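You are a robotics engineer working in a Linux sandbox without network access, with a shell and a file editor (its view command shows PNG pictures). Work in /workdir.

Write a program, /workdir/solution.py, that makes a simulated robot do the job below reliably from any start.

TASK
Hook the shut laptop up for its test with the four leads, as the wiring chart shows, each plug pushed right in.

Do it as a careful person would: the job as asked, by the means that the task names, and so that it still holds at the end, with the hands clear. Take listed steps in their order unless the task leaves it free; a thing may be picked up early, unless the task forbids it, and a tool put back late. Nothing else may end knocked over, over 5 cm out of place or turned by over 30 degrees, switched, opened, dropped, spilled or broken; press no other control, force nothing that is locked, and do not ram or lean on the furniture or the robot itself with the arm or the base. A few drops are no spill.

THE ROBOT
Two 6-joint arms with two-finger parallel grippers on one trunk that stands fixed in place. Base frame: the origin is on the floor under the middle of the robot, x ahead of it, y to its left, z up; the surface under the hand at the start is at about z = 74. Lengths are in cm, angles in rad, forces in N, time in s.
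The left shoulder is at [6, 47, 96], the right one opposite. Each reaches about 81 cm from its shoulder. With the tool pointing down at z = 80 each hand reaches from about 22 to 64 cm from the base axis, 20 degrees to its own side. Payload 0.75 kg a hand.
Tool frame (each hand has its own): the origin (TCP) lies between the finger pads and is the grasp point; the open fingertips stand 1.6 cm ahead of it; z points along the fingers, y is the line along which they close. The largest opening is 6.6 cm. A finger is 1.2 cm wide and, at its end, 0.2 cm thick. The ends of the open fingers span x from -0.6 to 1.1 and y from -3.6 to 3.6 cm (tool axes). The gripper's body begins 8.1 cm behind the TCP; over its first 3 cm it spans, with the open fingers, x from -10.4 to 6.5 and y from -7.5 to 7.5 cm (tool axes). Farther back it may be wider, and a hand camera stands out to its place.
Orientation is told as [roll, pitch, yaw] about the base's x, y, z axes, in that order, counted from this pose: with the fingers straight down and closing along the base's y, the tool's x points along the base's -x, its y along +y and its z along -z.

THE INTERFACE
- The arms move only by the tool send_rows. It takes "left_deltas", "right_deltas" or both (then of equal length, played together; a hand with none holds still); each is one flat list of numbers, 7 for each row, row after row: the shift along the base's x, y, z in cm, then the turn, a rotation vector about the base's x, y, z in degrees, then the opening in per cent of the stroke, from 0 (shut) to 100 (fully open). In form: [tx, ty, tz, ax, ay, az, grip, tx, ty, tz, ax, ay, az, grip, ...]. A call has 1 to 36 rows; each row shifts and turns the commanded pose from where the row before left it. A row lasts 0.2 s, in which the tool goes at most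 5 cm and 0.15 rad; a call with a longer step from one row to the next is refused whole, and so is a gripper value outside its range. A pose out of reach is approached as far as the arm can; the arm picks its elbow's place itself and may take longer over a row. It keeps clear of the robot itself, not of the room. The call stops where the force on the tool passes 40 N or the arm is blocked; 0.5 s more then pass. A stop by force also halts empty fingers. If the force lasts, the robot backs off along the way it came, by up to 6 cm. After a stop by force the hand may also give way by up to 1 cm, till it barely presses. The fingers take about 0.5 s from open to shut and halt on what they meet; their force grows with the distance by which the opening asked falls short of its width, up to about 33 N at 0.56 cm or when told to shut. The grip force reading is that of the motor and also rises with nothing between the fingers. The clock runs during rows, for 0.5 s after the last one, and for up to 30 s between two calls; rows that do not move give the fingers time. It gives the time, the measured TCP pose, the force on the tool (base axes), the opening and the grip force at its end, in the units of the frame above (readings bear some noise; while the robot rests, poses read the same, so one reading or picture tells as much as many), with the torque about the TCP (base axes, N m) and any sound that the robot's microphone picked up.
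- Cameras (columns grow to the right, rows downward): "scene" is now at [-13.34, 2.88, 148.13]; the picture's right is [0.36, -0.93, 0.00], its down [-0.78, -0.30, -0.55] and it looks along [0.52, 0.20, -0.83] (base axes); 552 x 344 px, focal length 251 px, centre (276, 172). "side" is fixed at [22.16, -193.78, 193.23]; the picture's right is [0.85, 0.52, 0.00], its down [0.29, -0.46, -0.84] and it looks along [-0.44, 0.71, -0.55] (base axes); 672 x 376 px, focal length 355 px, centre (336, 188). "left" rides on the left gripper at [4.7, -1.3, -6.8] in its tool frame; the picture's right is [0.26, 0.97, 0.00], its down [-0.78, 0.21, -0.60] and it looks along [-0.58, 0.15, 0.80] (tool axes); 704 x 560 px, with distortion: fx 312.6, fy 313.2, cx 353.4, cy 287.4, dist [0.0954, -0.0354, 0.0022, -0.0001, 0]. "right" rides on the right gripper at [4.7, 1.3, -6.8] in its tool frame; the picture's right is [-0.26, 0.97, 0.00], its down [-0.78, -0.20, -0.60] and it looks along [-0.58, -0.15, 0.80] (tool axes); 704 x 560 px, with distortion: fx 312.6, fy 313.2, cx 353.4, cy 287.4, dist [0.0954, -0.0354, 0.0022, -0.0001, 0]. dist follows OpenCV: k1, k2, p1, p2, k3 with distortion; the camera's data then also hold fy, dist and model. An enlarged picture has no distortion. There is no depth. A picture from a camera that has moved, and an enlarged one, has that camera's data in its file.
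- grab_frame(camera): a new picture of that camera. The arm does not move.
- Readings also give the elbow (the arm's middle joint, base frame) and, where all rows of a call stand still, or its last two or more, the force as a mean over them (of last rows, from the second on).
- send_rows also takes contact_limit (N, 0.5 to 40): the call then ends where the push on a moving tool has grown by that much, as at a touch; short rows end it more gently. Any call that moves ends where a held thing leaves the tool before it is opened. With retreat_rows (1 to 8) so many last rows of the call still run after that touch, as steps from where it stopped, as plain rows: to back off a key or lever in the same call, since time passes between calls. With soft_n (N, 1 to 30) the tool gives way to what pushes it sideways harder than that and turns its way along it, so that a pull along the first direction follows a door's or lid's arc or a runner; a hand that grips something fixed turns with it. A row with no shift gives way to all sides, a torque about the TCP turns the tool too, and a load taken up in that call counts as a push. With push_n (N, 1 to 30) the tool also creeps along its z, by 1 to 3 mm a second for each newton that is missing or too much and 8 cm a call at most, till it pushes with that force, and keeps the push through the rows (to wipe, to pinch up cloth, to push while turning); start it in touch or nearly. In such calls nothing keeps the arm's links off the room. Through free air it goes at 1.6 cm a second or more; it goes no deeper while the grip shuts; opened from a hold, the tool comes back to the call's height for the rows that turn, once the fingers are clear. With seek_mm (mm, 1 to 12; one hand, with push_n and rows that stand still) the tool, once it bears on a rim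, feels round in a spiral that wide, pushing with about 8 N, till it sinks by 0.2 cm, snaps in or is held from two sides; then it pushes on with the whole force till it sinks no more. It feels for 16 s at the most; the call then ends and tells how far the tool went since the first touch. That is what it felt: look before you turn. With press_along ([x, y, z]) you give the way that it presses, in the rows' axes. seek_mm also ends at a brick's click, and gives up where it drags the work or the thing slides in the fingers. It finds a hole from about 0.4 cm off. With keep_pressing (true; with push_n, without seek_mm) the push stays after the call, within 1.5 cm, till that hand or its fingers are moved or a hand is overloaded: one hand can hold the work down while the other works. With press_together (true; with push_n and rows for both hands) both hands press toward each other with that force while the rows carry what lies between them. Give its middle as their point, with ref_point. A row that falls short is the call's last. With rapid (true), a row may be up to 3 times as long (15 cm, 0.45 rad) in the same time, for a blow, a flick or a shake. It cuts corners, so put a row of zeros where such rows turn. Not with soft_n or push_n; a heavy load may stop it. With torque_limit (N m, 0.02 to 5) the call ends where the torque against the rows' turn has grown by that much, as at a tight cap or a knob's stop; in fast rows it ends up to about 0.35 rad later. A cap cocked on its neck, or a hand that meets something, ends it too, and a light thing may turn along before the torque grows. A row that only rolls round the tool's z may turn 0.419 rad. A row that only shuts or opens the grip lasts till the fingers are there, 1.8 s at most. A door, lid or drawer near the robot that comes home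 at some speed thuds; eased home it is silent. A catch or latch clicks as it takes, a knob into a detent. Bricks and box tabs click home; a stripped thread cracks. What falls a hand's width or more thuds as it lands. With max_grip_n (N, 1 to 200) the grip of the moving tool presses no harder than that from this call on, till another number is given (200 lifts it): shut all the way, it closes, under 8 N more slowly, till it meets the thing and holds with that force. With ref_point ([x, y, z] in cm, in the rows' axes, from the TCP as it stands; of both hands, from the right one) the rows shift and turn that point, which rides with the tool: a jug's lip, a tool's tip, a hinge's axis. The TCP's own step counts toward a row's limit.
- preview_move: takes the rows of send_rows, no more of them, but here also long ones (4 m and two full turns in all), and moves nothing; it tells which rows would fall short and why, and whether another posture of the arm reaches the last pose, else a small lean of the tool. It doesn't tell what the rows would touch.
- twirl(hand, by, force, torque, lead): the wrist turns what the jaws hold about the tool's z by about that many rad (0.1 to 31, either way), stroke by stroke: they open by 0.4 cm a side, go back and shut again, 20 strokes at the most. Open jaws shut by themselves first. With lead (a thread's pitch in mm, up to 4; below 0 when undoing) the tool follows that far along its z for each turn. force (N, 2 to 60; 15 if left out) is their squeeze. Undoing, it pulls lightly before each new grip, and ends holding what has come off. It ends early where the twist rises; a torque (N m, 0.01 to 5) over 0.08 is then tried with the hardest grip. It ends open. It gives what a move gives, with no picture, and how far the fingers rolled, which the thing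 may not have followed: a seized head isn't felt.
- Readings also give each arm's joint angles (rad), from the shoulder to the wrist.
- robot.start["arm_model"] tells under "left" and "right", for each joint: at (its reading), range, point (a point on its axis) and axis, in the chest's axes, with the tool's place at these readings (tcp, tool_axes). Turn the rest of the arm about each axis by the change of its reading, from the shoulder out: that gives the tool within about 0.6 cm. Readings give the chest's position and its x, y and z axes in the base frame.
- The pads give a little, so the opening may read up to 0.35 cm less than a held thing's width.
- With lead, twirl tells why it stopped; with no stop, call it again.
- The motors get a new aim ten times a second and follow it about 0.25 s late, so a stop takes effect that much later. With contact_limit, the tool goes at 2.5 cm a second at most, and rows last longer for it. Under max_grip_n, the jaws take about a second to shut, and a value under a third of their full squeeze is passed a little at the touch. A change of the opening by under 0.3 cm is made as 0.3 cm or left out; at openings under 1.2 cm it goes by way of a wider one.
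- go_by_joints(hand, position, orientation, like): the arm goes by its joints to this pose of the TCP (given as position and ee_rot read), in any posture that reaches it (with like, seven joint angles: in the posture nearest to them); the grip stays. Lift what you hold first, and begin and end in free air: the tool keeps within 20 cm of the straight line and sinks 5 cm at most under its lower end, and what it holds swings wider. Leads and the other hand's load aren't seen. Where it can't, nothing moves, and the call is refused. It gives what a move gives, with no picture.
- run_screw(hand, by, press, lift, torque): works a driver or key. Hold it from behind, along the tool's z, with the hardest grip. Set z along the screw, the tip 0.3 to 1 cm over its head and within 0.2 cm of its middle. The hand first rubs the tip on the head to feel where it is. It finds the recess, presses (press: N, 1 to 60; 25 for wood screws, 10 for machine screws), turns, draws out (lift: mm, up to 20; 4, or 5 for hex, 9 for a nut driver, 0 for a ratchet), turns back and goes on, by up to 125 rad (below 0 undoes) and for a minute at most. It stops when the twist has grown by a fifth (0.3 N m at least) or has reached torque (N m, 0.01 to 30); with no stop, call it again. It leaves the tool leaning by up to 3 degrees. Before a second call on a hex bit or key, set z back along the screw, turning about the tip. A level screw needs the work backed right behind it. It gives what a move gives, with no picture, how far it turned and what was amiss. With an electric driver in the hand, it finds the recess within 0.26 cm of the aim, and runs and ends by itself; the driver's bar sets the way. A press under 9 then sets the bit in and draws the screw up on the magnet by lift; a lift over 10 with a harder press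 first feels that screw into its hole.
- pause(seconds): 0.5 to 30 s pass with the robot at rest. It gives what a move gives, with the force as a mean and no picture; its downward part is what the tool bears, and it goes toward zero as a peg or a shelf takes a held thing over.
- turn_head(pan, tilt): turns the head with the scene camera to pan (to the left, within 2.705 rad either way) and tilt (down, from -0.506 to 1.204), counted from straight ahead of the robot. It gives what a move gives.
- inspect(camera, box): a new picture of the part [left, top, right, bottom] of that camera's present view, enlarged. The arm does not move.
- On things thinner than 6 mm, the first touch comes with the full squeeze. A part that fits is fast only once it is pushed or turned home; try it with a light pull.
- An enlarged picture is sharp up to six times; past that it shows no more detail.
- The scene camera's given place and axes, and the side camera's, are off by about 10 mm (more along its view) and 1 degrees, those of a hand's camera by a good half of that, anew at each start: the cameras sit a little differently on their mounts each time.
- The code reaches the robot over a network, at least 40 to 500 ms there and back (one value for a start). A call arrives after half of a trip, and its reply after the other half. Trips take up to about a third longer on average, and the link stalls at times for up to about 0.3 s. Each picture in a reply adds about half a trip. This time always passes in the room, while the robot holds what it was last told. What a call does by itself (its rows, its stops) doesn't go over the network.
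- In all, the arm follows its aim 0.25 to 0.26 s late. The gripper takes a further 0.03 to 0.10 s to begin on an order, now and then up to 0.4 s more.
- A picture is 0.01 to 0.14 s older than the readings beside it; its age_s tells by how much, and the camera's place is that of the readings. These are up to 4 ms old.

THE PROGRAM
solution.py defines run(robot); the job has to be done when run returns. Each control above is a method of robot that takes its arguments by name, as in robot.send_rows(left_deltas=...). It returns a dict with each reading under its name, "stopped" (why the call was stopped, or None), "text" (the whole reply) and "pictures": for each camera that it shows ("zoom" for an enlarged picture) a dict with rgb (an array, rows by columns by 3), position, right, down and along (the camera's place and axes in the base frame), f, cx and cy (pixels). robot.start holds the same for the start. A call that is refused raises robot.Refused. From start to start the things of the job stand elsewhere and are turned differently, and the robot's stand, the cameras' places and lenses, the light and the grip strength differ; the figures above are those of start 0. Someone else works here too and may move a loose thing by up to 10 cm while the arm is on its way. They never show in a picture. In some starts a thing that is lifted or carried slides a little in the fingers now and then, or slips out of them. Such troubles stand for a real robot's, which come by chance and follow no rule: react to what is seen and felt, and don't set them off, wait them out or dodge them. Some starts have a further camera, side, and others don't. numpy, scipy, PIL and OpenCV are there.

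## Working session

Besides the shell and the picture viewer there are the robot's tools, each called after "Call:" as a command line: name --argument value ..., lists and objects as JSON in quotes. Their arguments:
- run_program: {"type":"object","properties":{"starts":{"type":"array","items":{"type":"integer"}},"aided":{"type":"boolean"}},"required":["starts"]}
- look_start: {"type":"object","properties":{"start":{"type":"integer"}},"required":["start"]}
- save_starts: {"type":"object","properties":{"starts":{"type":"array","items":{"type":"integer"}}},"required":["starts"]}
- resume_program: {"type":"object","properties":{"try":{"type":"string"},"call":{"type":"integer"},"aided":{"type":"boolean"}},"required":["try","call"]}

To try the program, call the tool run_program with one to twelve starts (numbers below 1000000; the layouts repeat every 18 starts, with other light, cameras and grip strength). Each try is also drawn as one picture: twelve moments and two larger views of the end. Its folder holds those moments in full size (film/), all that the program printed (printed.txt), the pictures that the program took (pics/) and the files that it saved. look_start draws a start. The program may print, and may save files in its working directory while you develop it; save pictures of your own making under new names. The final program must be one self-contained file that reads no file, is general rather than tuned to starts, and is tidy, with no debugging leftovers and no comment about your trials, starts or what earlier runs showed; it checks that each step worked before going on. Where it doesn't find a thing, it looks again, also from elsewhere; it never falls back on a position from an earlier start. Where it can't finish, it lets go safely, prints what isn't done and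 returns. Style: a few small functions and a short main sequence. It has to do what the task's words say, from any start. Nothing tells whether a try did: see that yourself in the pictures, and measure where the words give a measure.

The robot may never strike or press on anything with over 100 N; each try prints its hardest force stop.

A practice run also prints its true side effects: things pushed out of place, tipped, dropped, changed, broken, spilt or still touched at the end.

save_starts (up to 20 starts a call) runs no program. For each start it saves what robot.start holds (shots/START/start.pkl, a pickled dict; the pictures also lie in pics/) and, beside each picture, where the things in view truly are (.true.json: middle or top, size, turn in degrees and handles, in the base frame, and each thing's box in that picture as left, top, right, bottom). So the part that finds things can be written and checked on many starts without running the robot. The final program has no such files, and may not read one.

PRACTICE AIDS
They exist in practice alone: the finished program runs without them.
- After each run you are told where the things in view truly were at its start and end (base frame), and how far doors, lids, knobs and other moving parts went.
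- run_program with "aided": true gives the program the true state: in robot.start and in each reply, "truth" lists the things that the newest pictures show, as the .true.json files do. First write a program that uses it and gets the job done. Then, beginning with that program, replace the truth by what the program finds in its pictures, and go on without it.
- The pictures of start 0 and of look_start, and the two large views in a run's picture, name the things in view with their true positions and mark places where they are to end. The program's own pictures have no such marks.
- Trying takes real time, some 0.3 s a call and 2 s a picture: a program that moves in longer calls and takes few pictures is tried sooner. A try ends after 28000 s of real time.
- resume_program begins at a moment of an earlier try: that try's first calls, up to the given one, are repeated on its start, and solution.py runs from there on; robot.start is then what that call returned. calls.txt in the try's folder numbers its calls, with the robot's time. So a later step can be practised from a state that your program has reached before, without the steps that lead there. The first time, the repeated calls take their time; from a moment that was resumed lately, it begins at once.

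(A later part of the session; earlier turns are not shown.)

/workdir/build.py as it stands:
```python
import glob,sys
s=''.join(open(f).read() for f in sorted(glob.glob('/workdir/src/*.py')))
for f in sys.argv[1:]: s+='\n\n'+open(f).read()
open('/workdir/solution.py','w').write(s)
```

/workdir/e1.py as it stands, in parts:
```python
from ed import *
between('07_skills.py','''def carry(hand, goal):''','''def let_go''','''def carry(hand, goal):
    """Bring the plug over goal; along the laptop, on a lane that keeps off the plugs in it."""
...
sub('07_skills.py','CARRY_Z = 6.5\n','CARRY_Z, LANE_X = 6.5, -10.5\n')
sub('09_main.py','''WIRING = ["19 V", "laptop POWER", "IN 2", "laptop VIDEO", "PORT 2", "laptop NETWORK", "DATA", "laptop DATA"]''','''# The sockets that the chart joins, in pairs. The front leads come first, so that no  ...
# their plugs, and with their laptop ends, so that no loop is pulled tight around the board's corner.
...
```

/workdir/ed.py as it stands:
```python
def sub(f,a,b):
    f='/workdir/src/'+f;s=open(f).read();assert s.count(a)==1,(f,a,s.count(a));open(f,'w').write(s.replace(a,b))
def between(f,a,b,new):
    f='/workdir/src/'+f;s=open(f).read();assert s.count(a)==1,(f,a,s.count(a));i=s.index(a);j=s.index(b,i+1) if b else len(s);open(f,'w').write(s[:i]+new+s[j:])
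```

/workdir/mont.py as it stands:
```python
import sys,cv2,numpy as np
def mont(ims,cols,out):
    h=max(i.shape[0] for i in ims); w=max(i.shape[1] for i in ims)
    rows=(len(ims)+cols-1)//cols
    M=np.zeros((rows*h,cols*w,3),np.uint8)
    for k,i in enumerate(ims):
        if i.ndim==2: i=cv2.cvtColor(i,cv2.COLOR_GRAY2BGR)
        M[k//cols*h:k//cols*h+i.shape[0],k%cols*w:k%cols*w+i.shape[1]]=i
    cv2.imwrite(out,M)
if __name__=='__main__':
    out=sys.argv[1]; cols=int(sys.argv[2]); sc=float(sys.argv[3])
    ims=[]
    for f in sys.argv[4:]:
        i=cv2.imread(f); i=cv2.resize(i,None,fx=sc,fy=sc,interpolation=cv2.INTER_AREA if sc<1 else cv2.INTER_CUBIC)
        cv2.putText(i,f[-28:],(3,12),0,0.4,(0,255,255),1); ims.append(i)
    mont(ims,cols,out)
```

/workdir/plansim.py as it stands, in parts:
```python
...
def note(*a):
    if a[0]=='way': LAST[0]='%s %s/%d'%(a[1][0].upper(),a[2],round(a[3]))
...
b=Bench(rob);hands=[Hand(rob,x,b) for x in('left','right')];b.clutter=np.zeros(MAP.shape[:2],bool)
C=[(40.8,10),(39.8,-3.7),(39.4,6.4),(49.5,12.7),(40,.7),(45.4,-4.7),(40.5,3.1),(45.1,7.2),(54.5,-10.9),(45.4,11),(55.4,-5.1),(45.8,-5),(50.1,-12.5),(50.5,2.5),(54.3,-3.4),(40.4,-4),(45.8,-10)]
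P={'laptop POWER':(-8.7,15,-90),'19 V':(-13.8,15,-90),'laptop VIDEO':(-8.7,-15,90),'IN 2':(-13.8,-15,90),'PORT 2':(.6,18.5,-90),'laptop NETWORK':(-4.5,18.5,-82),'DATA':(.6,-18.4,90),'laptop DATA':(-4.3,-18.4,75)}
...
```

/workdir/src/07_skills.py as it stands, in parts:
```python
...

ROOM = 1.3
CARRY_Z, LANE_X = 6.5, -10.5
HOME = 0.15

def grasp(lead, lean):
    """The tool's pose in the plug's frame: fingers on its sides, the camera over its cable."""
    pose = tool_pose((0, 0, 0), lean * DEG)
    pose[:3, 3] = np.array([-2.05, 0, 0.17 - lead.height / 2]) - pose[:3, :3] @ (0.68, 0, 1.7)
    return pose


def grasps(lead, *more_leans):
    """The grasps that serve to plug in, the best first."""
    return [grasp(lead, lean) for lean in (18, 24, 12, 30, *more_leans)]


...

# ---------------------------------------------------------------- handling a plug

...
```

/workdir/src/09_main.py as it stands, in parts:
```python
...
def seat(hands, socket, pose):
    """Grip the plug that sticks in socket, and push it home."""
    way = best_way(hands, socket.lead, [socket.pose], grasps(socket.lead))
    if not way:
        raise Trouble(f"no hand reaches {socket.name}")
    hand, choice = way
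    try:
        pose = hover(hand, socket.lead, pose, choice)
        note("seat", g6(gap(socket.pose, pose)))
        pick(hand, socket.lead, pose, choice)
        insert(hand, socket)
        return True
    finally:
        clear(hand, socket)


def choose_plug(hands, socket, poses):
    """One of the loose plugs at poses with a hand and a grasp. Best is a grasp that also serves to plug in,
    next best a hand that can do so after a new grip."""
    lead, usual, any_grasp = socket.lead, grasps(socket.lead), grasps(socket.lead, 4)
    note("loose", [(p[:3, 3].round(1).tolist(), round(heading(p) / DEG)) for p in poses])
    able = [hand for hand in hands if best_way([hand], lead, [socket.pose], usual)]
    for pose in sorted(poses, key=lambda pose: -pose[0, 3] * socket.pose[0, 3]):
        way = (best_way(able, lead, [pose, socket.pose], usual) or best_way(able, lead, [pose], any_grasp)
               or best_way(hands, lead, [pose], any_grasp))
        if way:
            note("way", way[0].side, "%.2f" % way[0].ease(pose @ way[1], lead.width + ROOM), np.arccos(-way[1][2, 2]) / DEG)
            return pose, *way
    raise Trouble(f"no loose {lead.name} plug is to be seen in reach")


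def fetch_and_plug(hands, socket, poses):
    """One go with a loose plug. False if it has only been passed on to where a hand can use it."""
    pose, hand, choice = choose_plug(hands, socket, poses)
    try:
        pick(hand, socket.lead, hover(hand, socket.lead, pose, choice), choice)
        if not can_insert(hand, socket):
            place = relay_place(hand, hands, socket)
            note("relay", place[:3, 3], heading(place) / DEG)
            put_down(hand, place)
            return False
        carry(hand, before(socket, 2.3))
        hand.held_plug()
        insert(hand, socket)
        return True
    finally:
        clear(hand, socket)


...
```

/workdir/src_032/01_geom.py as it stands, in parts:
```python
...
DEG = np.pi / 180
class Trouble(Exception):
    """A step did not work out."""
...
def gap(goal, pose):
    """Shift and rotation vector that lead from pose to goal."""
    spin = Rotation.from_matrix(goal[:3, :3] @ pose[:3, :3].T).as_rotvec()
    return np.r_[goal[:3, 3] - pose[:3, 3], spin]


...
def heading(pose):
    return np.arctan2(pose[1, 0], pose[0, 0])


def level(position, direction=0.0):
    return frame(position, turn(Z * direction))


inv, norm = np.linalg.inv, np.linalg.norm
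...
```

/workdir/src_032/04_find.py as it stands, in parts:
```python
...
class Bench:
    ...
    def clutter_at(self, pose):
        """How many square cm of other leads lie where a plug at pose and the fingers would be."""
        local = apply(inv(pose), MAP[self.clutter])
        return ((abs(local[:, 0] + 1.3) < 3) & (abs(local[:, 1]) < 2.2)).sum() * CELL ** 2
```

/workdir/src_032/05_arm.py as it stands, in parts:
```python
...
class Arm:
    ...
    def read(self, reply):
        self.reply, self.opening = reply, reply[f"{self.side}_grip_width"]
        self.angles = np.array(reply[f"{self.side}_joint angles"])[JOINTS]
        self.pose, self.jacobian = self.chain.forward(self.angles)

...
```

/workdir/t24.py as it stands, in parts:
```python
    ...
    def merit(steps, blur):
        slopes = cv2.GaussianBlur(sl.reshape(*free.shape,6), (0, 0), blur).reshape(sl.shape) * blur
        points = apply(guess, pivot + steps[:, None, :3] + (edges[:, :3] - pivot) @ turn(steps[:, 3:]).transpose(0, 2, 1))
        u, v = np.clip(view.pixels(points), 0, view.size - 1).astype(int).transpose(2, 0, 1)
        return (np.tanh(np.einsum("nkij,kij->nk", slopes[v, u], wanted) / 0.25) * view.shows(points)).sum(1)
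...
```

```bash
cd /workdir; python3 - <<'E'
from ed import *
between('07_skills.py','def grasps(lead','# ---------------------------------------------------------------- handling a plug','''def ease_of(way, lead, *poses):
    """How well a way (a hand and a lean) suits a plug at all of poses; above 0 if it does."""
    hand, lean = way
    return min(hand.ease(pose @ grasp(lead, lean), lead.width + ROOM) for pose in poses) * (1 - abs(lean - 19) / 45)


def best_way(ways, lead, *poses):
    eases = [ease_of(way, lead, *poses) for way in ways]
    return ways[np.argmax(eases)] if max(eases, default=0) > 0 else None


def ways_into(socket, hands):
    """The ways that serve for socket, without those that barely do where others do well."""
    eases = {way: ease_of(way, socket.lead, socket.pose) for way in itertools.product(hands, LEANS[1:])}
    least = np.clip(max(eases.values()) / 2, 0, 0.03)
    return [way for way, ease in eases.items() if ease > least]


def relay_place(hand, hands, socket):
    """A free place on the board to which hand can bring its plug, and from which it can be plugged in.

    The cable may turn the plug back by some way."""
    lead, ways, slant = socket.lead, ways_into(socket, hands), np.clip(heading(hand.plug) / 2, -45 * DEG, 45 * DEG)

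    def ease(place):
        straight, sprung = (max((ease_of(way, lead, level(place[:3, 3], angle)) for way in ways), default=-1)
                            for angle in (0, np.clip(2 * slant, -52 * DEG, 52 * DEG)))
        return min(hand.ease(place @ inv(hand.held), lead.width + ROOM), straight, sprung + 0.05, 0.2)

    places = [level((x, y, lead.height / 2), slant) for x in (-9, -12) for y in range(-18, 19, 2)]
    rated = [(ease(place), 0.04 * hand.bench.clutter_at(place) + 0.002 * norm(gap(place, socket.pose)[:2]), place) for place in places]
    margin, _, place = max(rated, key=lambda one: one[0] - one[1] if one[0] > 0 else -9)
    if margin <= 0:
        raise Trouble(f"no hand can bring the {lead.name} plug to {socket.name}")
    return place


''')
sub('07_skills.py','ROOM = 1.3\n','ROOM = 1.3\nLEANS = (4, 12, 18, 24, 30)\n')
between('09_main.py','def choose_plug','def fetch_and_plug','''def choose_plug(hands, socket, poses):
    """One of the loose plugs at poses with a hand and a grasp. Best is a grasp that also serves to plug in,
    next best a hand that can do so after a new grip."""
    lead, direct, every = socket.lead, ways_into(socket, hands), list(itertools.product(hands, LEANS))
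    regrip = [way for way in every if way[0] in dict(direct)]
    note("loose", [(p[:3, 3].round(1).tolist(), round(heading(p) / DEG)) for p in poses])
    for pose in sorted(poses, key=lambda pose: -pose[0, 3] * socket.pose[0, 3]):
        way = best_way(direct, lead, pose, socket.pose) or best_way(regrip, lead, pose) or best_way(every, lead, pose)
        if way:
            note("way", way[0].side, "%.2f" % ease_of(way, lead, pose), way[1])
            return pose, way[0], grasp(lead, way[1])
    raise Trouble(f"no loose {lead.name} plug is to be seen in reach")


''')
sub('09_main.py','''    way = best_way(hands, socket.lead, [socket.pose], grasps(socket.lead))
''','''    way = best_way(ways_into(socket, hands), socket.lead, socket.pose)
''')
sub('09_main.py','    hand, choice = way\n','    hand, choice = way[0], grasp(socket.lead, way[1])\n')
E
export OMP_NUM_THREADS=1; (timeout 560 python3 plansim.py "(-1.5,-.75,0,.75,1.5,2.5)" 8 10 14 12 > o1.txt 2>&1 &  timeout 560 python3 plansim.py "(-1,0,1.5)" 3 13 9 0 7 16 5 2 1 4 6 11 15 > o2.txt 2>&1; wait); cut -c1-420 o1.txt o2.txt | grep -v 's $'
```

```text
8 -1.5 4s laptop POWER: L 0.19/30 in 0.04 | laptop NETWORK: L 0.24/18 ->(-12,6,-40) R 0.14/12 in 0.20
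8 -0.75 6s laptop POWER: L 0.24/18 ->(-12,6,-45) R 0.10/18 in 0.17 | laptop NETWORK: L 0.24/18 ->(-12,6,-41) R 0.13/12 in 0.20
8 0 6s laptop POWER: L 0.24/18 ->(-12,6,-45) R 0.08/18 in 0.14 | laptop NETWORK: L 0.24/18 ->(-12,6,-41) R 0.11/12 in 0.20
8 0.75 6s laptop POWER: L 0.24/18 ->(-12,6,-45) R 0.06/18 in 0.11 | laptop NETWORK: L 0.24/18 ->(-12,6,-40) R 0.09/12 in 0.20
8 1.5 6s laptop POWER: L 0.24/18 ->(-12,6,-44) R 0.03/18 in 0.08 | laptop NETWORK: L 0.23/18 ->(-12,6,-41) R 0.07/12 in 0.20
8 2.5 6s laptop POWER: L 0.22/24 ->(-12,4,-44) R 0.04/24 in 0.12 | laptop NETWORK: L 0.22/24 ->(-12,4,-40) R 0.11/12 in 0.18
10 -1.5 4s laptop NETWORK: L 0.24/18 ->(-12,0,-41) R 0.11/18 in 0.14
10 -0.75 4s laptop NETWORK: L 0.24/18 ->(-12,0,-40) R 0.09/18 in 0.12
10 0 3s laptop NETWORK: L 0.24/18 ->(-12,0,-41) R 0.06/18 in 0.09
10 0.75 3s laptop NETWORK: L 0.24/18 ->(-12,0,-41) R 0.04/18 in 0.06
10 1.5 3s laptop NETWORK: L 0.24/18 ->(-12,-2,-40) R 0.05/24 in 0.10
10 2.5 3s laptop NETWORK: L 0.24/18 !!no hand can bring the yellow network plug to laptop NETWORK
14 1.5 1s laptop NETWORK: L 0.19/30 in 0.05
14 2.5 2s laptop NETWORK: L 0.24/18 ->(-12,-4,-40) R 0.02/30 in 0.09
12 -1.5 3s laptop NETWORK: L 0.24/18 ->(-9,8,-40) R 0.16/12 in 0.20
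12 -0.75 3s laptop POWER: L 0.19/30 in 0.07 | laptop NETWORK: L 0.24/18 ->(-12,6,-40) R 0.24/18 in 0.25
12 0 3s laptop POWER: L 0.19/30 in 0.05 | laptop NETWORK: L 0.24/18 ->(-12,6,-40) R 0.24/18 in 0.25
12 0.75 6s laptop POWER: L 0.24/18 ->(-12,8,-44) R 0.17/12 in 0.20 | laptop NETWORK: L 0.24/18 ->(-12,6,-40) R 0.22/18 in 0.25
12 1.5 6s laptop POWER: L 0.24/18 ->(-12,8,-44) R 0.16/12 in 0.20 | laptop NETWORK: L 0.24/18 ->(-12,8,-40) R 0.16/12 in 0.20
12 2.5 6s laptop POWER: L 0.24/18 ->(-12,8,-45) R 0.14/12 in 0.20 | laptop NETWORK: L 0.24/18 ->(-12,8,-41) R 0.14/12 in 0.20
3 -1 3s laptop DATA: R 0.24/18 ->(-9,-8,37) L 0.16/12 in 0.21
3 0 3s laptop VIDEO: R 0.19/30 in 0.06 | laptop DATA: R 0.24/18 ->(-12,-6,37) L 0.24/18 in 0.25
3 1.5 6s laptop VIDEO: R 0.24/18 ->(-12,-8,45) L 0.17/12 in 0.20 | laptop DATA: R 0.24/18 ->(-12,-8,37) L 0.17/12 in 0.21
9 -1 3s laptop DATA: R 0.24/18 ->(-9,-4,37) L 0.24/18 in 0.25
9 0 3s laptop DATA: R 0.24/18 ->(-9,-4,37) L 0.24/18 in 0.25
9 1.5 3s laptop DATA: R 0.24/18 ->(-9,-4,37) L 0.24/18 in 0.25
16 -1 3s laptop NETWORK: L 0.24/18 ->(-9,2,-41) R 0.24/18 in 0.25
16 0 3s laptop NETWORK: L 0.24/18 ->(-9,4,-41) R 0.24/18 in 0.25
16 1.5 4s laptop NETWORK: L 0.24/18 ->(-9,4,-41) R 0.22/18 in 0.25
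```

```bash
cd /workdir; python3 - <<'E'
from ed import *
between('07_skills.py','    def ease(place):\n        straight','# ---------------------------------------------------------------- handling a plug','''    def merit(place, own):
        straight, sprung = (max((ease_of(way, lead, level(place[:3, 3], angle)) for way in ways), default=-1)
                            for angle in (0, np.clip(2 * slant, -52 * DEG, 52 * DEG)))
        ease = min(own, straight, sprung + 0.05, 0.2)
        return (ease > 0) + ease - 0.04 * hand.bench.clutter_at(place) - 0.002 * norm(gap(place, socket.pose)[:2])

    places = [level((x, y, lead.height / 2), slant) for x in (-9, -12, -14.5) for y in range(-18, 19, 2)]
    options = [(place, own) for place in places if (own := hand.ease(place @ inv(hand.held), lead.width + ROOM)) > 0]
    if not options:
        raise Trouble(f"the {hand.side} hand has nowhere to lay the {lead.name} plug")
    return max(options, key=lambda option: merit(*option))[0]


''')
E
sed -i 's/for x in (-9, -12, -14.5)/for x in (-9, -12)/' src/07_skills.py
python3 - <<'E'
s=open('/workdir/plansim.py').read().replace("(45.8,-10)]","(45.8,-10),(55,12),(56,0),(56,6),(55,-13),(38,13),(38,-13),(57,-3),(52,14)]")
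open('/workdir/plansim.py','w').write(s)
E
python3 --version; export OMP_NUM_THREADS=1; (timeout 560 python3 plansim.py "(0,1,2.5)" 8 10 14 > o1.txt 2>&1 &  timeout 560 python3 plansim.py "(0,)" 17 18 19 20 21 22 23 24 > o2.txt 2>&1; wait); cut -c1-520 o1.txt o2.txt | grep -v 's $'
```

```text
Python 3.13.15
8 0 5s laptop POWER: L 0.24/18 ->(-12,6,-45) R 0.08/18 in 0.14 | laptop NETWORK: L 0.24/18 ->(-12,6,-41) R 0.11/12 in 0.20
8 1 4s laptop POWER: L 0.24/18 ->(-12,6,-45) R 0.05/18 in 0.10 | laptop NETWORK: L 0.24/18 ->(-12,6,-40) R 0.08/12 in 0.20
8 2.5 5s laptop POWER: L 0.22/24 ->(-12,4,-44) R 0.04/24 in 0.12 | laptop NETWORK: L 0.22/24 ->(-12,4,-40) R 0.11/12 in 0.18
10 0 3s laptop NETWORK: L 0.24/18 ->(-12,0,-41) R 0.06/18 in 0.09
10 1 3s laptop NETWORK: L 0.24/18 ->(-12,0,-40) R 0.03/18 in 0.04
10 2.5 4s laptop NETWORK: L 0.24/18 ->(-12,0,-40) R 0.05/4 ->(-9,-8,-26) R 0.10/30 in 0.12
14 1 1s laptop NETWORK: L 0.19/30 in 0.07
14 2.5 2s laptop NETWORK: L 0.24/18 ->(-12,-4,-40) R 0.02/30 in 0.09
17 0 5s laptop VIDEO: R 0.24/18 ->(-12,-6,45) L 0.11/18 in 0.17 | laptop DATA: R 0.24/18 ->(-12,-6,37) L 0.13/12 in 0.21
19 0 3s laptop DATA: R 0.24/18 ->(-12,0,37) L 0.09/18 in 0.11
20 0 5s laptop POWER: L 0.22/24 ->(-12,6,-44) R 0.15/18 in 0.20 | laptop NETWORK: L 0.22/24 ->(-12,6,-40) R 0.16/12 in 0.20
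21 0 3s laptop DATA: R 0.24/18 ->(-9,-4,37) L 0.24/18 in 0.25
22 0 3s laptop NETWORK: L 0.24/18 ->(-9,4,-41) R 0.24/18 in 0.25
23 0 3s laptop NETWORK: L 0.24/18 ->(-12,-4,-40) R 0.12/12 ->(-12,-10,-25) R 0.17/30 in 0.06
24 0 4s laptop VIDEO: R 0.24/18 ->(-12,-8,44) L 0.19/18 in 0.25 | laptop DATA: R 0.24/18 ->(-12,-8,37) L 0.19/18 in 0.25
```

```bash
cd /workdir; grep -n "grasps(" src/*.py; python3 build.py exp/hooks.py; python3 -m pyflakes solution.py 2>&1 | head
```

```text
python3.13: No module named pyflakes
```

Call:
run_program --starts '[118,28,26,48,50,39]' --aided true

```text
start 118: the program ran to its end; ended at 808 s after 660 calls; force stops 0; side effects: none; picture: runs/033_start118/film.png
truly, at the start (base frame, cm): black power lead middle [44.0, 26.0, 75.1]; black power plug middle [46.6, 11.3, 75.4], turned -180.0 degrees; black power plug middle [41.6, 11.2, 75.4], turned -180.0 degrees; yellow network lead middle [53.4, 27.8, 75.1]; yellow network plug middle [56.0, 14.6, 75.4], turned -180.0 degrees; yellow network plug middle [51.0, 14.6, 75.4], turned -180.0 degrees; blue data lead middle [53.8, -38.0, 75.0]; blue data plug middle [56.2, -25.1, 75.3], turned 0.0 degrees; blue data plug middle [51.2, -25.1, 75.3], turned 0.0 degrees; red video lead middle [44.4, -36.3, 75.0]; red video plug middle [46.8, -21.6, 75.3], turned 0.0 degrees; red video plug middle [41.8, -21.7, 75.3], turned 0.0 degrees; shut laptop middle [61.4, -5.1, 78.7], turned -90.0 degrees; beige work board middle [55.4, -5.1, 76.0], turned -90.0 degrees; drive dock middle [66.3, -27.6, 80.7], turned -90.0 degrees; network switch middle [66.0, 17.6, 77.7], turned -90.0 degrees
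truly, at the end (base frame, cm): black power lead middle [42.5, 18.0, 75.9]; black power plug middle [50.6, 2.9, 78.1], turned -91.0 degrees; yellow network lead middle [43.9, 10.3, 76.2]; yellow network plug middle [60.0, 17.5, 78.3], turned -88.0 degrees; yellow network plug middle [50.8, -2.4, 78.1], turned -92.0 degrees; blue data lead middle [44.0, -19.9, 76.4]; blue data plug middle [60.1, -25.3, 78.3], turned -90.0 degrees; blue data plug middle [50.6, -7.9, 78.2], turned -89.0 degrees; red video lead middle [43.5, -30.5, 76.0]; red video plug middle [60.2, -43.9, 78.3], turned -91.0 degrees; red video plug middle [50.7, -13.4, 78.1], turned -88.0 degrees
All eight plugs are home.

start 28: the program ran to its end; ended at 726 s after 585 calls; force stops 0; side effects: none; picture: runs/033_start28/film.png
truly, at the start (base frame, cm): black power lead middle [44.0, 26.0, 75.1]; black power plug middle [46.6, 11.3, 75.4], turned -180.0 degrees; black power plug middle [41.6, 11.2, 75.4], turned -180.0 degrees; yellow network lead middle [53.4, 27.8, 75.1]; yellow network plug middle [56.0, 14.7, 75.4], turned -180.0 degrees; yellow network plug middle [51.0, 14.6, 75.4], turned -180.0 degrees; blue data lead middle [53.8, -38.0, 75.0]; blue data plug middle [56.2, -25.0, 75.3], turned 0.0 degrees; blue data plug middle [51.2, -25.1, 75.3], turned 0.0 degrees; red video lead middle [44.4, -36.3, 75.0]; red video plug middle [46.8, -21.6, 75.3], turned 0.0 degrees; red video plug middle [41.8, -21.6, 75.3], turned 0.0 degrees; beige work board middle [55.4, -5.1, 76.0], turned -90.0 degrees; shut laptop middle [61.4, -5.1, 78.7], turned -90.0 degrees; network switch middle [66.0, 17.6, 77.7], turned -90.0 degrees
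truly, at the end (base frame, cm): black power lead middle [42.5, 18.1, 75.9]; black power plug middle [50.6, 3.0, 78.1], turned -90.0 degrees; yellow network lead middle [43.9, 10.2, 76.2]; yellow network plug middle [59.9, 17.5, 78.3], turned -87.0 degrees; yellow network plug middle [50.8, -2.4, 78.1], turned -91.0 degrees; blue data lead middle [44.0, -19.8, 76.3]; blue data plug middle [60.0, -25.2, 78.3], turned -91.0 degrees; blue data plug middle [50.6, -7.9, 78.2], turned -89.0 degrees; red video lead middle [43.5, -30.5, 76.0]; red video plug middle [60.2, -43.9, 78.3], turned -90.0 degrees; red video plug middle [50.7, -13.3, 78.1], turned -88.0 degrees
All eight plugs are home.

start 26: the program ran to its end; ended at 832 s after 653 calls; force stops 0; side effects: none; picture: runs/033_start26/film.png
truly, at the start (base frame, cm): black power lead middle [42.9, 20.0, 75.1]; black power plug middle [45.6, 5.3, 75.4], turned -179.0 degrees; black power plug middle [40.6, 5.2, 75.4], turned -179.0 degrees; yellow network lead middle [52.3, 21.8, 75.1]; yellow network plug middle [54.9, 8.7, 75.4], turned -179.0 degrees; yellow network plug middle [49.9, 8.7, 75.4], turned -179.0 degrees; blue data lead middle [53.1, -43.9, 75.0]; blue data plug middle [55.5, -31.0, 75.3], turned 1.0 degrees; blue data plug middle [50.5, -31.0, 75.3], turned 1.0 degrees; red video lead middle [43.7, -42.3, 75.0]; red video plug middle [46.0, -27.6, 75.3], turned 1.0 degrees; red video plug middle [41.0, -27.6, 75.3], turned 1.0 degrees; network switch middle [65.0, 11.7, 77.7], turned -89.0 degrees; beige work board middle [54.5, -11.0, 76.0], turned -89.0 degrees; power unit middle [64.8, 25.6, 78.1], turned -89.0 degrees; shut laptop middle [60.5, -10.9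, 78.7], turned -89.0 degrees
truly, at the end (base frame, cm): black power lead middle [41.5, 12.2, 75.9]; black power plug middle [49.6, -3.0, 78.1], turned -91.0 degrees; yellow network lead middle [43.0, 4.4, 76.2]; yellow network plug middle [58.9, 11.7, 78.3], turned -88.0 degrees; yellow network plug middle [49.9, -8.4, 78.1], turned -90.0 degrees; blue data lead middle [43.3, -25.9, 76.3]; blue data plug middle [59.3, -31.1, 78.3], turned -90.0 degrees; blue data plug middle [49.8, -13.8, 78.1], turned -89.0 degrees; red video lead middle [42.8, -36.4, 76.0]; red video plug middle [59.6, -49.8, 78.3], turned -90.0 degrees; red video plug middle [49.9, -19.2, 78.1], turned -89.0 degrees
All eight plugs are home.

start 48: the program ran to its end; ended at 654 s after 619 calls; force stops 0; side effects: none; picture: runs/033_start48/film.png
truly, at the start (base frame, cm): black power lead middle [39.1, 18.8, 75.1]; black power plug middle [41.5, 4.1, 75.4], turned 179.0 degrees; black power plug middle [36.5, 4.1, 75.4], turned 179.0 degrees; yellow network lead middle [48.6, 20.5, 75.1]; yellow network plug middle [50.9, 7.3, 75.4], turned 179.0 degrees; yellow network plug middle [45.9, 7.4, 75.4], turned 179.0 degrees; blue data lead middle [48.0, -45.3, 75.0]; blue data plug middle [50.6, -32.4, 75.3], turned -1.0 degrees; blue data plug middle [45.6, -32.3, 75.3], turned -1.0 degrees; red video lead middle [38.6, -43.5, 75.0]; red video plug middle [41.2, -28.8, 75.3], turned -1.0 degrees; red video plug middle [36.2, -28.8, 75.3], turned -1.0 degrees; network switch middle [61.1, 10.1, 77.7], turned -91.0 degrees; shut laptop middle [56.1, -12.5, 78.7], turned -91.0 degrees; beige work board middle [50.1, -12.4, 76.0], turned -91.0 degrees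; power unit middle [61.2, 24.0, 78.1], turned -91.0 degrees
truly, at the end (base frame, cm): black power lead middle [37.5, 11.0, 75.9]; black power plug middle [54.9, 21.6, 78.6], turned -90.0 degrees; black power plug middle [45.4, -4.3, 78.1], turned -92.0 degrees; yellow network lead middle [38.9, 3.2, 76.3]; yellow network plug middle [55.0, 10.1, 78.3], turned -89.0 degrees; yellow network plug middle [45.5, -9.7, 78.1], turned -91.0 degrees; blue data lead middle [38.5, -27.0, 76.3]; blue data plug middle [54.4, -32.7, 78.3], turned -91.0 degrees; blue data plug middle [45.3, -15.1, 78.2], turned -90.0 degrees; red video lead middle [37.8, -37.6, 76.0]; red video plug middle [54.2, -51.3, 78.3], turned -91.0 degrees; red video plug middle [45.2, -20.5, 78.1], turned -90.0 degrees
All eight plugs are home.

start 50: the program ran to its end; ended at 598 s after 597 calls; force stops 0; side effects: none; picture: runs/033_start50/film.png
truly, at the start (base frame, cm): black power lead middle [43.3, 27.9, 75.1]; black power plug middle [45.7, 13.2, 75.4], turned 180.0 degrees; black power plug middle [40.7, 13.2, 75.4], turned 180.0 degrees; yellow network lead middle [52.7, 29.6, 75.1]; yellow network plug middle [55.1, 16.4, 75.4], turned 180.0 degrees; yellow network plug middle [50.1, 16.5, 75.4], turned 180.0 degrees; blue data lead middle [52.3, -36.2, 75.0]; blue data plug middle [54.9, -23.3, 75.3], turned 0.0 degrees; blue data plug middle [49.9, -23.3, 75.3], turned 0.0 degrees; red video lead middle [42.9, -34.4, 75.0]; red video plug middle [45.5, -19.7, 75.3], turned 0.0 degrees; red video plug middle [40.5, -19.7, 75.3], turned 0.0 degrees; beige work board middle [54.3, -3.3, 76.0], turned -90.0 degrees; shut laptop middle [60.3, -3.4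, 78.7], turned -90.0 degrees; network switch middle [65.3, 19.2, 77.7], turned -90.0 degrees
truly, at the end (base frame, cm): black power lead middle [41.7, 20.0, 75.9]; black power plug middle [49.6, 4.8, 78.1], turned -91.0 degrees; yellow network lead middle [43.0, 12.2, 76.2]; yellow network plug middle [49.7, -0.6, 78.1], turned -91.0 degrees; blue data lead middle [42.7, -18.0, 76.3]; blue data plug middle [49.5, -6.1, 78.2], turned -90.0 degrees; red video lead middle [42.0, -28.5, 76.0]; red video plug middle [58.5, -42.2, 78.3], turned -91.0 degrees; red video plug middle [49.4, -11.5, 78.1], turned -89.0 degrees
All eight plugs are home.

start 39: the program ran to its end; ended at 707 s after 676 calls; force stops 0; side effects: none; picture: runs/033_start39/film.png
truly, at the start (base frame, cm): black power lead middle [38.6, 44.0, 75.1]; black power plug middle [41.0, 29.3, 75.4], turned 180.0 degrees; black power plug middle [36.0, 29.3, 75.4], turned 180.0 degrees; yellow network lead middle [48.0, 45.7, 75.1]; yellow network plug middle [50.4, 32.5, 75.4], turned 180.0 degrees; yellow network plug middle [45.4, 32.6, 75.4], turned 180.0 degrees; blue data lead middle [47.5, -20.1, 75.0]; blue data plug middle [50.1, -7.2, 75.3], turned 0.0 degrees; blue data plug middle [45.1, -7.1, 75.3], turned 0.0 degrees; red video lead middle [38.1, -18.3, 75.0]; red video plug middle [40.7, -3.6, 75.3], turned 0.0 degrees; red video plug middle [35.7, -3.6, 75.3], turned 0.0 degrees; shut laptop middle [55.5, 12.7, 78.7], turned -90.0 degrees; drive dock middle [60.2, -9.9, 80.7], turned -90.0 degrees; beige work board middle [49.5, 12.8, 76.0], turned -90.0 degrees; test monitor middle [60.1, -23.8, 82.1], turned -90.0 degrees
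truly, at the end (base frame, cm): black power lead middle [37.0, 36.2, 75.9]; black power plug middle [44.9, 21.0, 78.1], turned -91.0 degrees; yellow network lead middle [38.3, 28.4, 76.3]; yellow network plug middle [45.0, 15.6, 78.1], turned -91.0 degrees; blue data lead middle [38.0, -1.8, 76.4]; blue data plug middle [44.8, 10.2, 78.2], turned -90.0 degrees; red video lead middle [37.3, -12.4, 76.0]; red video plug middle [44.7, 4.7, 78.1], turned -89.0 degrees
All eight plugs are home.
```

```bash
cd /workdir; python3 summ.py runs/033_start* | grep -E '####|\{|<|26:|32:' | cut -c1-260; python3 t28.py runs/033_start* | grep -E "n=|k 0.7"
```

```text
##### runs/033_start118 board [58.91 -6.56 75.27] -0.0050069
[9] laptop POWER: L 0.19/30 {[37] few edges} L6 0:.89(13,9) 2~:.66 {[54] few edges} 8:.51 {[55] few edges} 14:.34 {[56] few edges} 20:.20 {[57] few edges} 25:-.19* {[58] few edges} {[59] few edges} => -0.13
[234] laptop NETWORK: L 0.24/18 {[256] relay [-12.     0.     0.65] -42.786640192112465}
[256] laptop NETWORK: R 0.08/18 {[277] pm 0.53} {[278] pm 0.56} L3 0:1.16(10,-15) 2~:1.05 2~:.97 8:.63 14:.37 20:-.06* => -0.05
[355] laptop DATA: R 0.24/18 L4 0:.66 2~:.62 8:.41 14:.25 20:-.04 25:-.19 26:-.20 29:-.19 => -0.08 {[424] !! All eight plugs are home.}
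##### runs/033_start26 board [ 55.74 -11.76  75.17] 0.01467
[9] laptop POWER: L 0.24/18 {[69] relay [-12.    4.    0.6] -44.696533262705486}
[69] laptop POWER: R 0.11/24 {[124] pm 0.34} L4 0:.76 8:.48 14:.32 20:-.04* => -0.06
[362] laptop NETWORK: L 0.24/18 {[384] relay [-12.     6.     0.65] -43.67063987881615}
[384] laptop NETWORK: R 0.10/12 {[405] pm 0.54} L4 0:1.14(13,14) 2~:.97 8:.57 14:.18 20:-.08* => -0.06
[430] DATA: R 0.24/18 {[451] loc 0.58} L3 0:.80(-8,21) 2~:.71 8:.47 14:-.04* => -0.04
[472] laptop DATA: R 0.24/18 L3 0:.78 2~:.71 8:.50 14:.19 20:-.06 25:-.06 26:-.06 29:-.07 => -0.04 <lPOWER 0.95 0.13> <19 V 0.69 -0.05> {[535] !! All eight plugs are home.}
##### runs/033_start28 board [58.26 -4.56 77.83] 0.01102044
[9] laptop POWER: L 0.19/30 L3 0:.81 8:.52 14:.36 20:.23 {[59] few edges} 25:-.17* {[60] few edges} => -0.13
[62] 19 V: L 0.24/18 L3 0:.82 8:.58 14:.35 20:-.13* {[115] pm 0.58} => -0.22
[258] laptop NETWORK: L 0.24/18 {[280] relay [-12.     0.     0.65] -42.60456122580121}
[357] laptop DATA: R 0.24/18 L3 0:.80(-15,3) 2~:.66 8:.55 14:.31 20:-.08* => -0.04 {[414] !! All eight plugs are home.}
##### runs/033_start39 board [52.43 14.06 75.6 ] -0.0106603
[141] laptop VIDEO: R 0.24/18 {[163] relay [-12.    -8.     0.55] 45.00000000000001}
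[425] laptop DATA: R 0.24/18 {[443] relay [-12.   -6.    0.5] 38.170330516606946}
[443] laptop DATA: L 0.24/18 L3 0:.72 8:.55 14:.37 20:-.07* => -0.12 {[497] !! All eight plugs are home.}
##### runs/033_start48 board [ 51.9  -10.84  76.06] 0.01234
[9] laptop POWER: L 0.19/30 {[38] few edges} {[51] few edges} L6 0:.87(9,-33) {[52] few edges} 2~:.70(-3,-16) {[53] few edges} 8:.46(-2,-16) {[54] few edges} 14:.16(-1,-14) {[55] few edges} 20:-.07(-1,-13)* {[56] few edges} {[57] few edges} =>  0.01
[109] laptop VIDEO: R 0.24/18 L3 0:.81(-11,-12) 2~:.74 2~:.69 8:.58 14:.36 20:.35 25:.32 26:-.06 29:-.06 => -0.02
[245] laptop NETWORK: L 0.24/18 {[267] relay [-12.     6.     0.65] -43.41118323189347}
[267] laptop NETWORK: R 0.22/18 {[290] pm 0.37} L3 0:1.05 2~:.97 8:.56 14:.20 20:-.05 25:-.05 26:-.05 29:-.05 => -0.01
[359] laptop DATA: R 0.24/18 L3 0:.82(-17,0) 2~:.70 2~:.64 8:.37 14:-.07* => -0.03 <19 V 0.70 0.04> {[416] !! All eight plugs are home.}
##### runs/033_start50 board [55.73 -4.38 77.85] -0.0311714
[434] laptop DATA: R 0.24/18 L4 0:.80(-12,4) 2~:.74(-9,4) 2~:.71 8:.60 14:.40 20:.05* => -0.06 <lPOWER 1.00 0.12> {[495] !! All eight plugs are home.}
laptop POWER    n=6 slope -0.78 z -0.12 0.12 snaps 6
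    k 0.7 released -0.14..-0.07 sd 0.024 | snapped -0.16..-0.08 | before snap min [0.062 0.263 0.264 0.272]
19 V            n=6 slope -0.74 z 0.03 0.21 snaps 6
    k 0.7 released -0.12..0.03 sd 0.048 | snapped -0.15..0.00 | before snap min [0.101 0.278 0.308 0.387]
laptop VIDEO    n=6 slope -0.85 z -0.04 0.06 snaps 5
    k 0.7 released -0.06..-0.03 sd 0.008 | snapped -0.08..0.03 | before snap min [0.402 0.406 0.421 0.469]
IN 2            n=6 slope -0.62 z -0.04 -0.01 snaps 6
    k 0.7 released -0.05..-0.03 sd 0.009 | snapped -0.07..-0.02 | before snap min [0.38  0.383 0.391 0.427]
PORT 2          n=6 slope -2.01 z -0.08 -0.01 snaps 6
    k 0.7 released -0.06..0.10 sd 0.050 | snapped -0.08..0.04 | before snap min [0.193 0.237 0.369 0.373]
laptop NETWORK  n=6 slope -0.68 z -0.05 0.03 snaps 5
    k 0.7 released -0.05..-0.02 sd 0.010 | snapped -0.07..0.01 | before snap min [0.168 0.187 0.193 0.35 ]
DATA            n=6 slope -1.63 z 0.03 0.07 snaps 6
    k 0.7 released -0.04..0.04 sd 0.026 | snapped -0.06..0.02 | before snap min [0.202 0.248 0.425 0.464]
laptop DATA     n=6 slope -1.19 z 0.0 0.08 snaps 4
    k 0.7 released -0.06..-0.02 sd 0.015 | snapped -0.06..0.07 | before snap min [0.331 0.384 0.398 0.421]
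```

View /workdir/runs/033_start118/film.png

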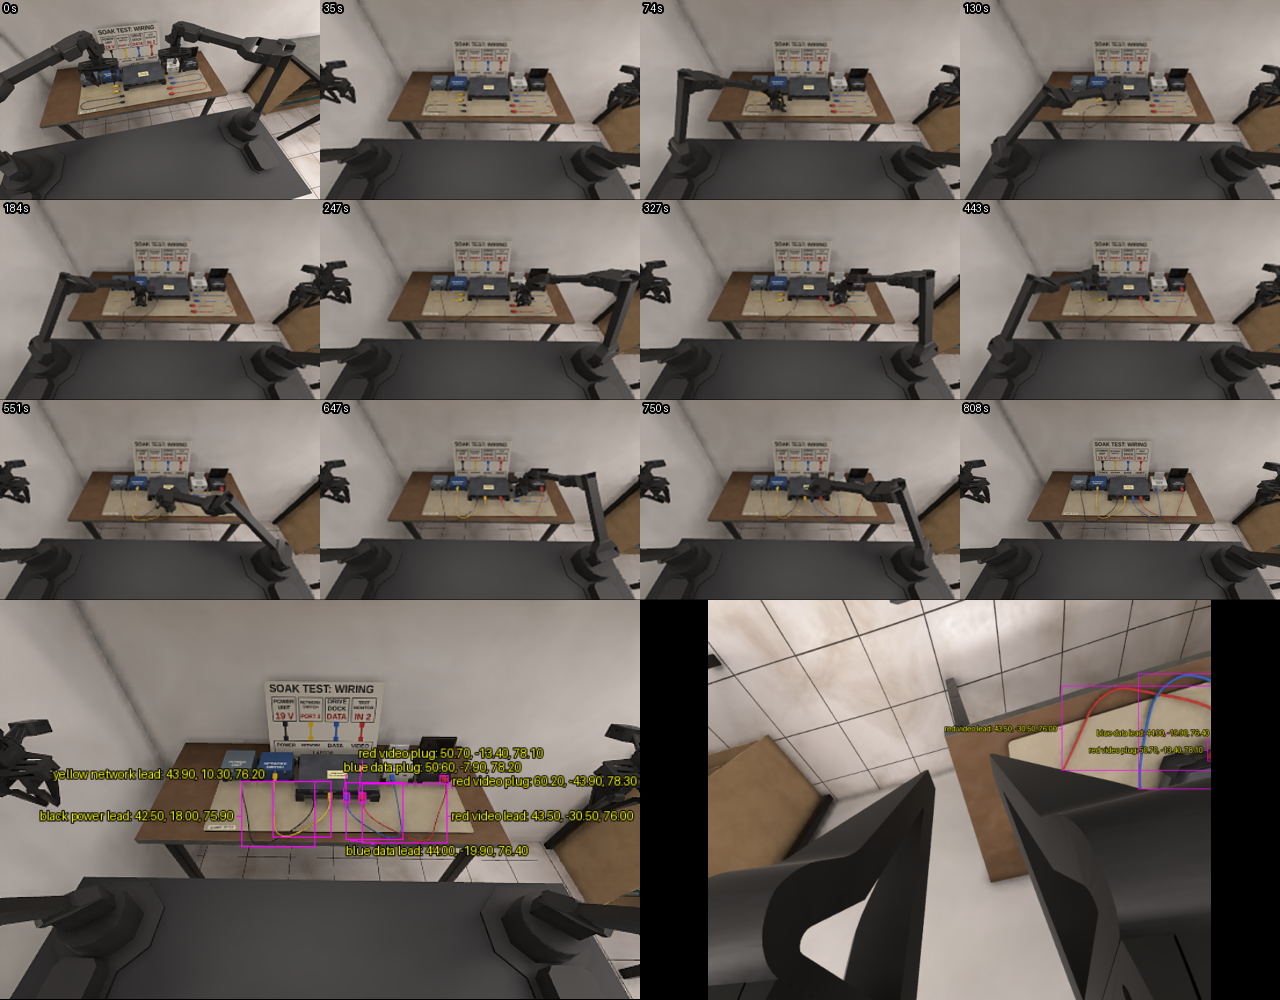

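```bash
cd /workdir; d=runs/033_start48; awk '/^\[9\] ==/{f=1} /== 19 V/{f=0} f' $d/log.txt | grep -v found | cut -c1-150; ls $d | grep -E '^t0(3[3-9]|[45][0-9])' | tr '\n' ' '; python3 mont.py v/a.png 4 0.65 $d/t0{35,37,38,40,44,48,50,51}_*.jpg
```

```text
[9] == laptop POWER
[12] socket laptop POWER 0.18 [ 0.81  0.00  0.00|-0.0 -0.2  0.0]
[21] loose [([-8.7, 15.0, 0.6], -89), ([-14.1, 15.0, 0.6], -89)]
[21] way left 0.19 30
[22]    locate 0.97 sd 0.62 jump [ 0.59  0.35  0.22|-0.6 -1.0  0.6]
[35] pick [ 0.06 -0.04  0.09|-0.3 -0.2  0.0]
[37] held 1.18 [ 0.03  0.02  0.11| 0.2 -0.5  0.1]
[38]    locate 0.97 sd 0.34 jump [ 0.27 -0.20  0.06| 0.2 -0.2  0.2]
[38] few edges
[40] line [ 1.93  0.01 -0.20| 0.5  0.6  0.4]
[42] line [ 0.86 -0.07 -0.14|-0.0  0.4 -0.1]
[44] line [ 0.28  0.06 -0.36| 0.4  0.2  0.0]
[46] line [ 0.47 -0.26  0.05|-0.4  0.2 -0.3]
[48] line [ 0.46 -0.19  0.15|-0.1  0.3 -0.3]
[50] line [ 0.39  0.03 -0.01|-0.1  0.1  0.0]
[51] few edges
[51] push [0. 0. 0.] 0.87 [-0.13  0.09 -0.33| 0.6  0.2  0.1] [-3.22, 4.1, 0.93] {}
[52] few edges
[52] push [ 2.    0.53 -1.93] 0.70 [-0.30 -0.03 -0.16| 0.3 -0.0 -0.2] [-4.95, 3.91, 2.39] {}
[53] few edges
[53] push [ 8.  0. -1.] 0.46 [-0.54 -0.02 -0.16| 0.4  0.0 -0.1] [-10.77, 6.11, 1.68] {}
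[54] few edges
[54] push [14.  0. -4.] 0.16 [-0.84 -0.01 -0.14| 0.2  0.2  0.0] [-14.33, 3.29, 4.51] {}
[55] few edges
[55] push [20.  0. -7.] -0.07 [-1.07 -0.01 -0.13| 0.3  0.4  0.1] [-19.81, 4.29, 6.93] {'heard': 'snap'}
[56] few edges
[57] few edges
[57] released [ 0.01  0.01 -0.12| 0.5  0.3  0.2]
t033_plug.jpg t034_locate.jpg t035_plug.jpg t036_locate.jpg t037_plug.jpg t038_locate.jpg t039_locate.jpg t040_plug.jpg t041_locate.jpg t042_plug.jpg t043_locate.jpg t044_plug.jpg t045_locate.jpg t046_plug.jpg t047_locate.jpg t048_plug.jpg t049_locate.jpg t050_plug.jpg t051_locate.jpg t052_locate.jpg t053_locate.jpg t054_locate.jpg t055_locate.jpg t056_locate.jpg t057_locate.jpg t058_board.jpg t059_zoom.jpg 
```

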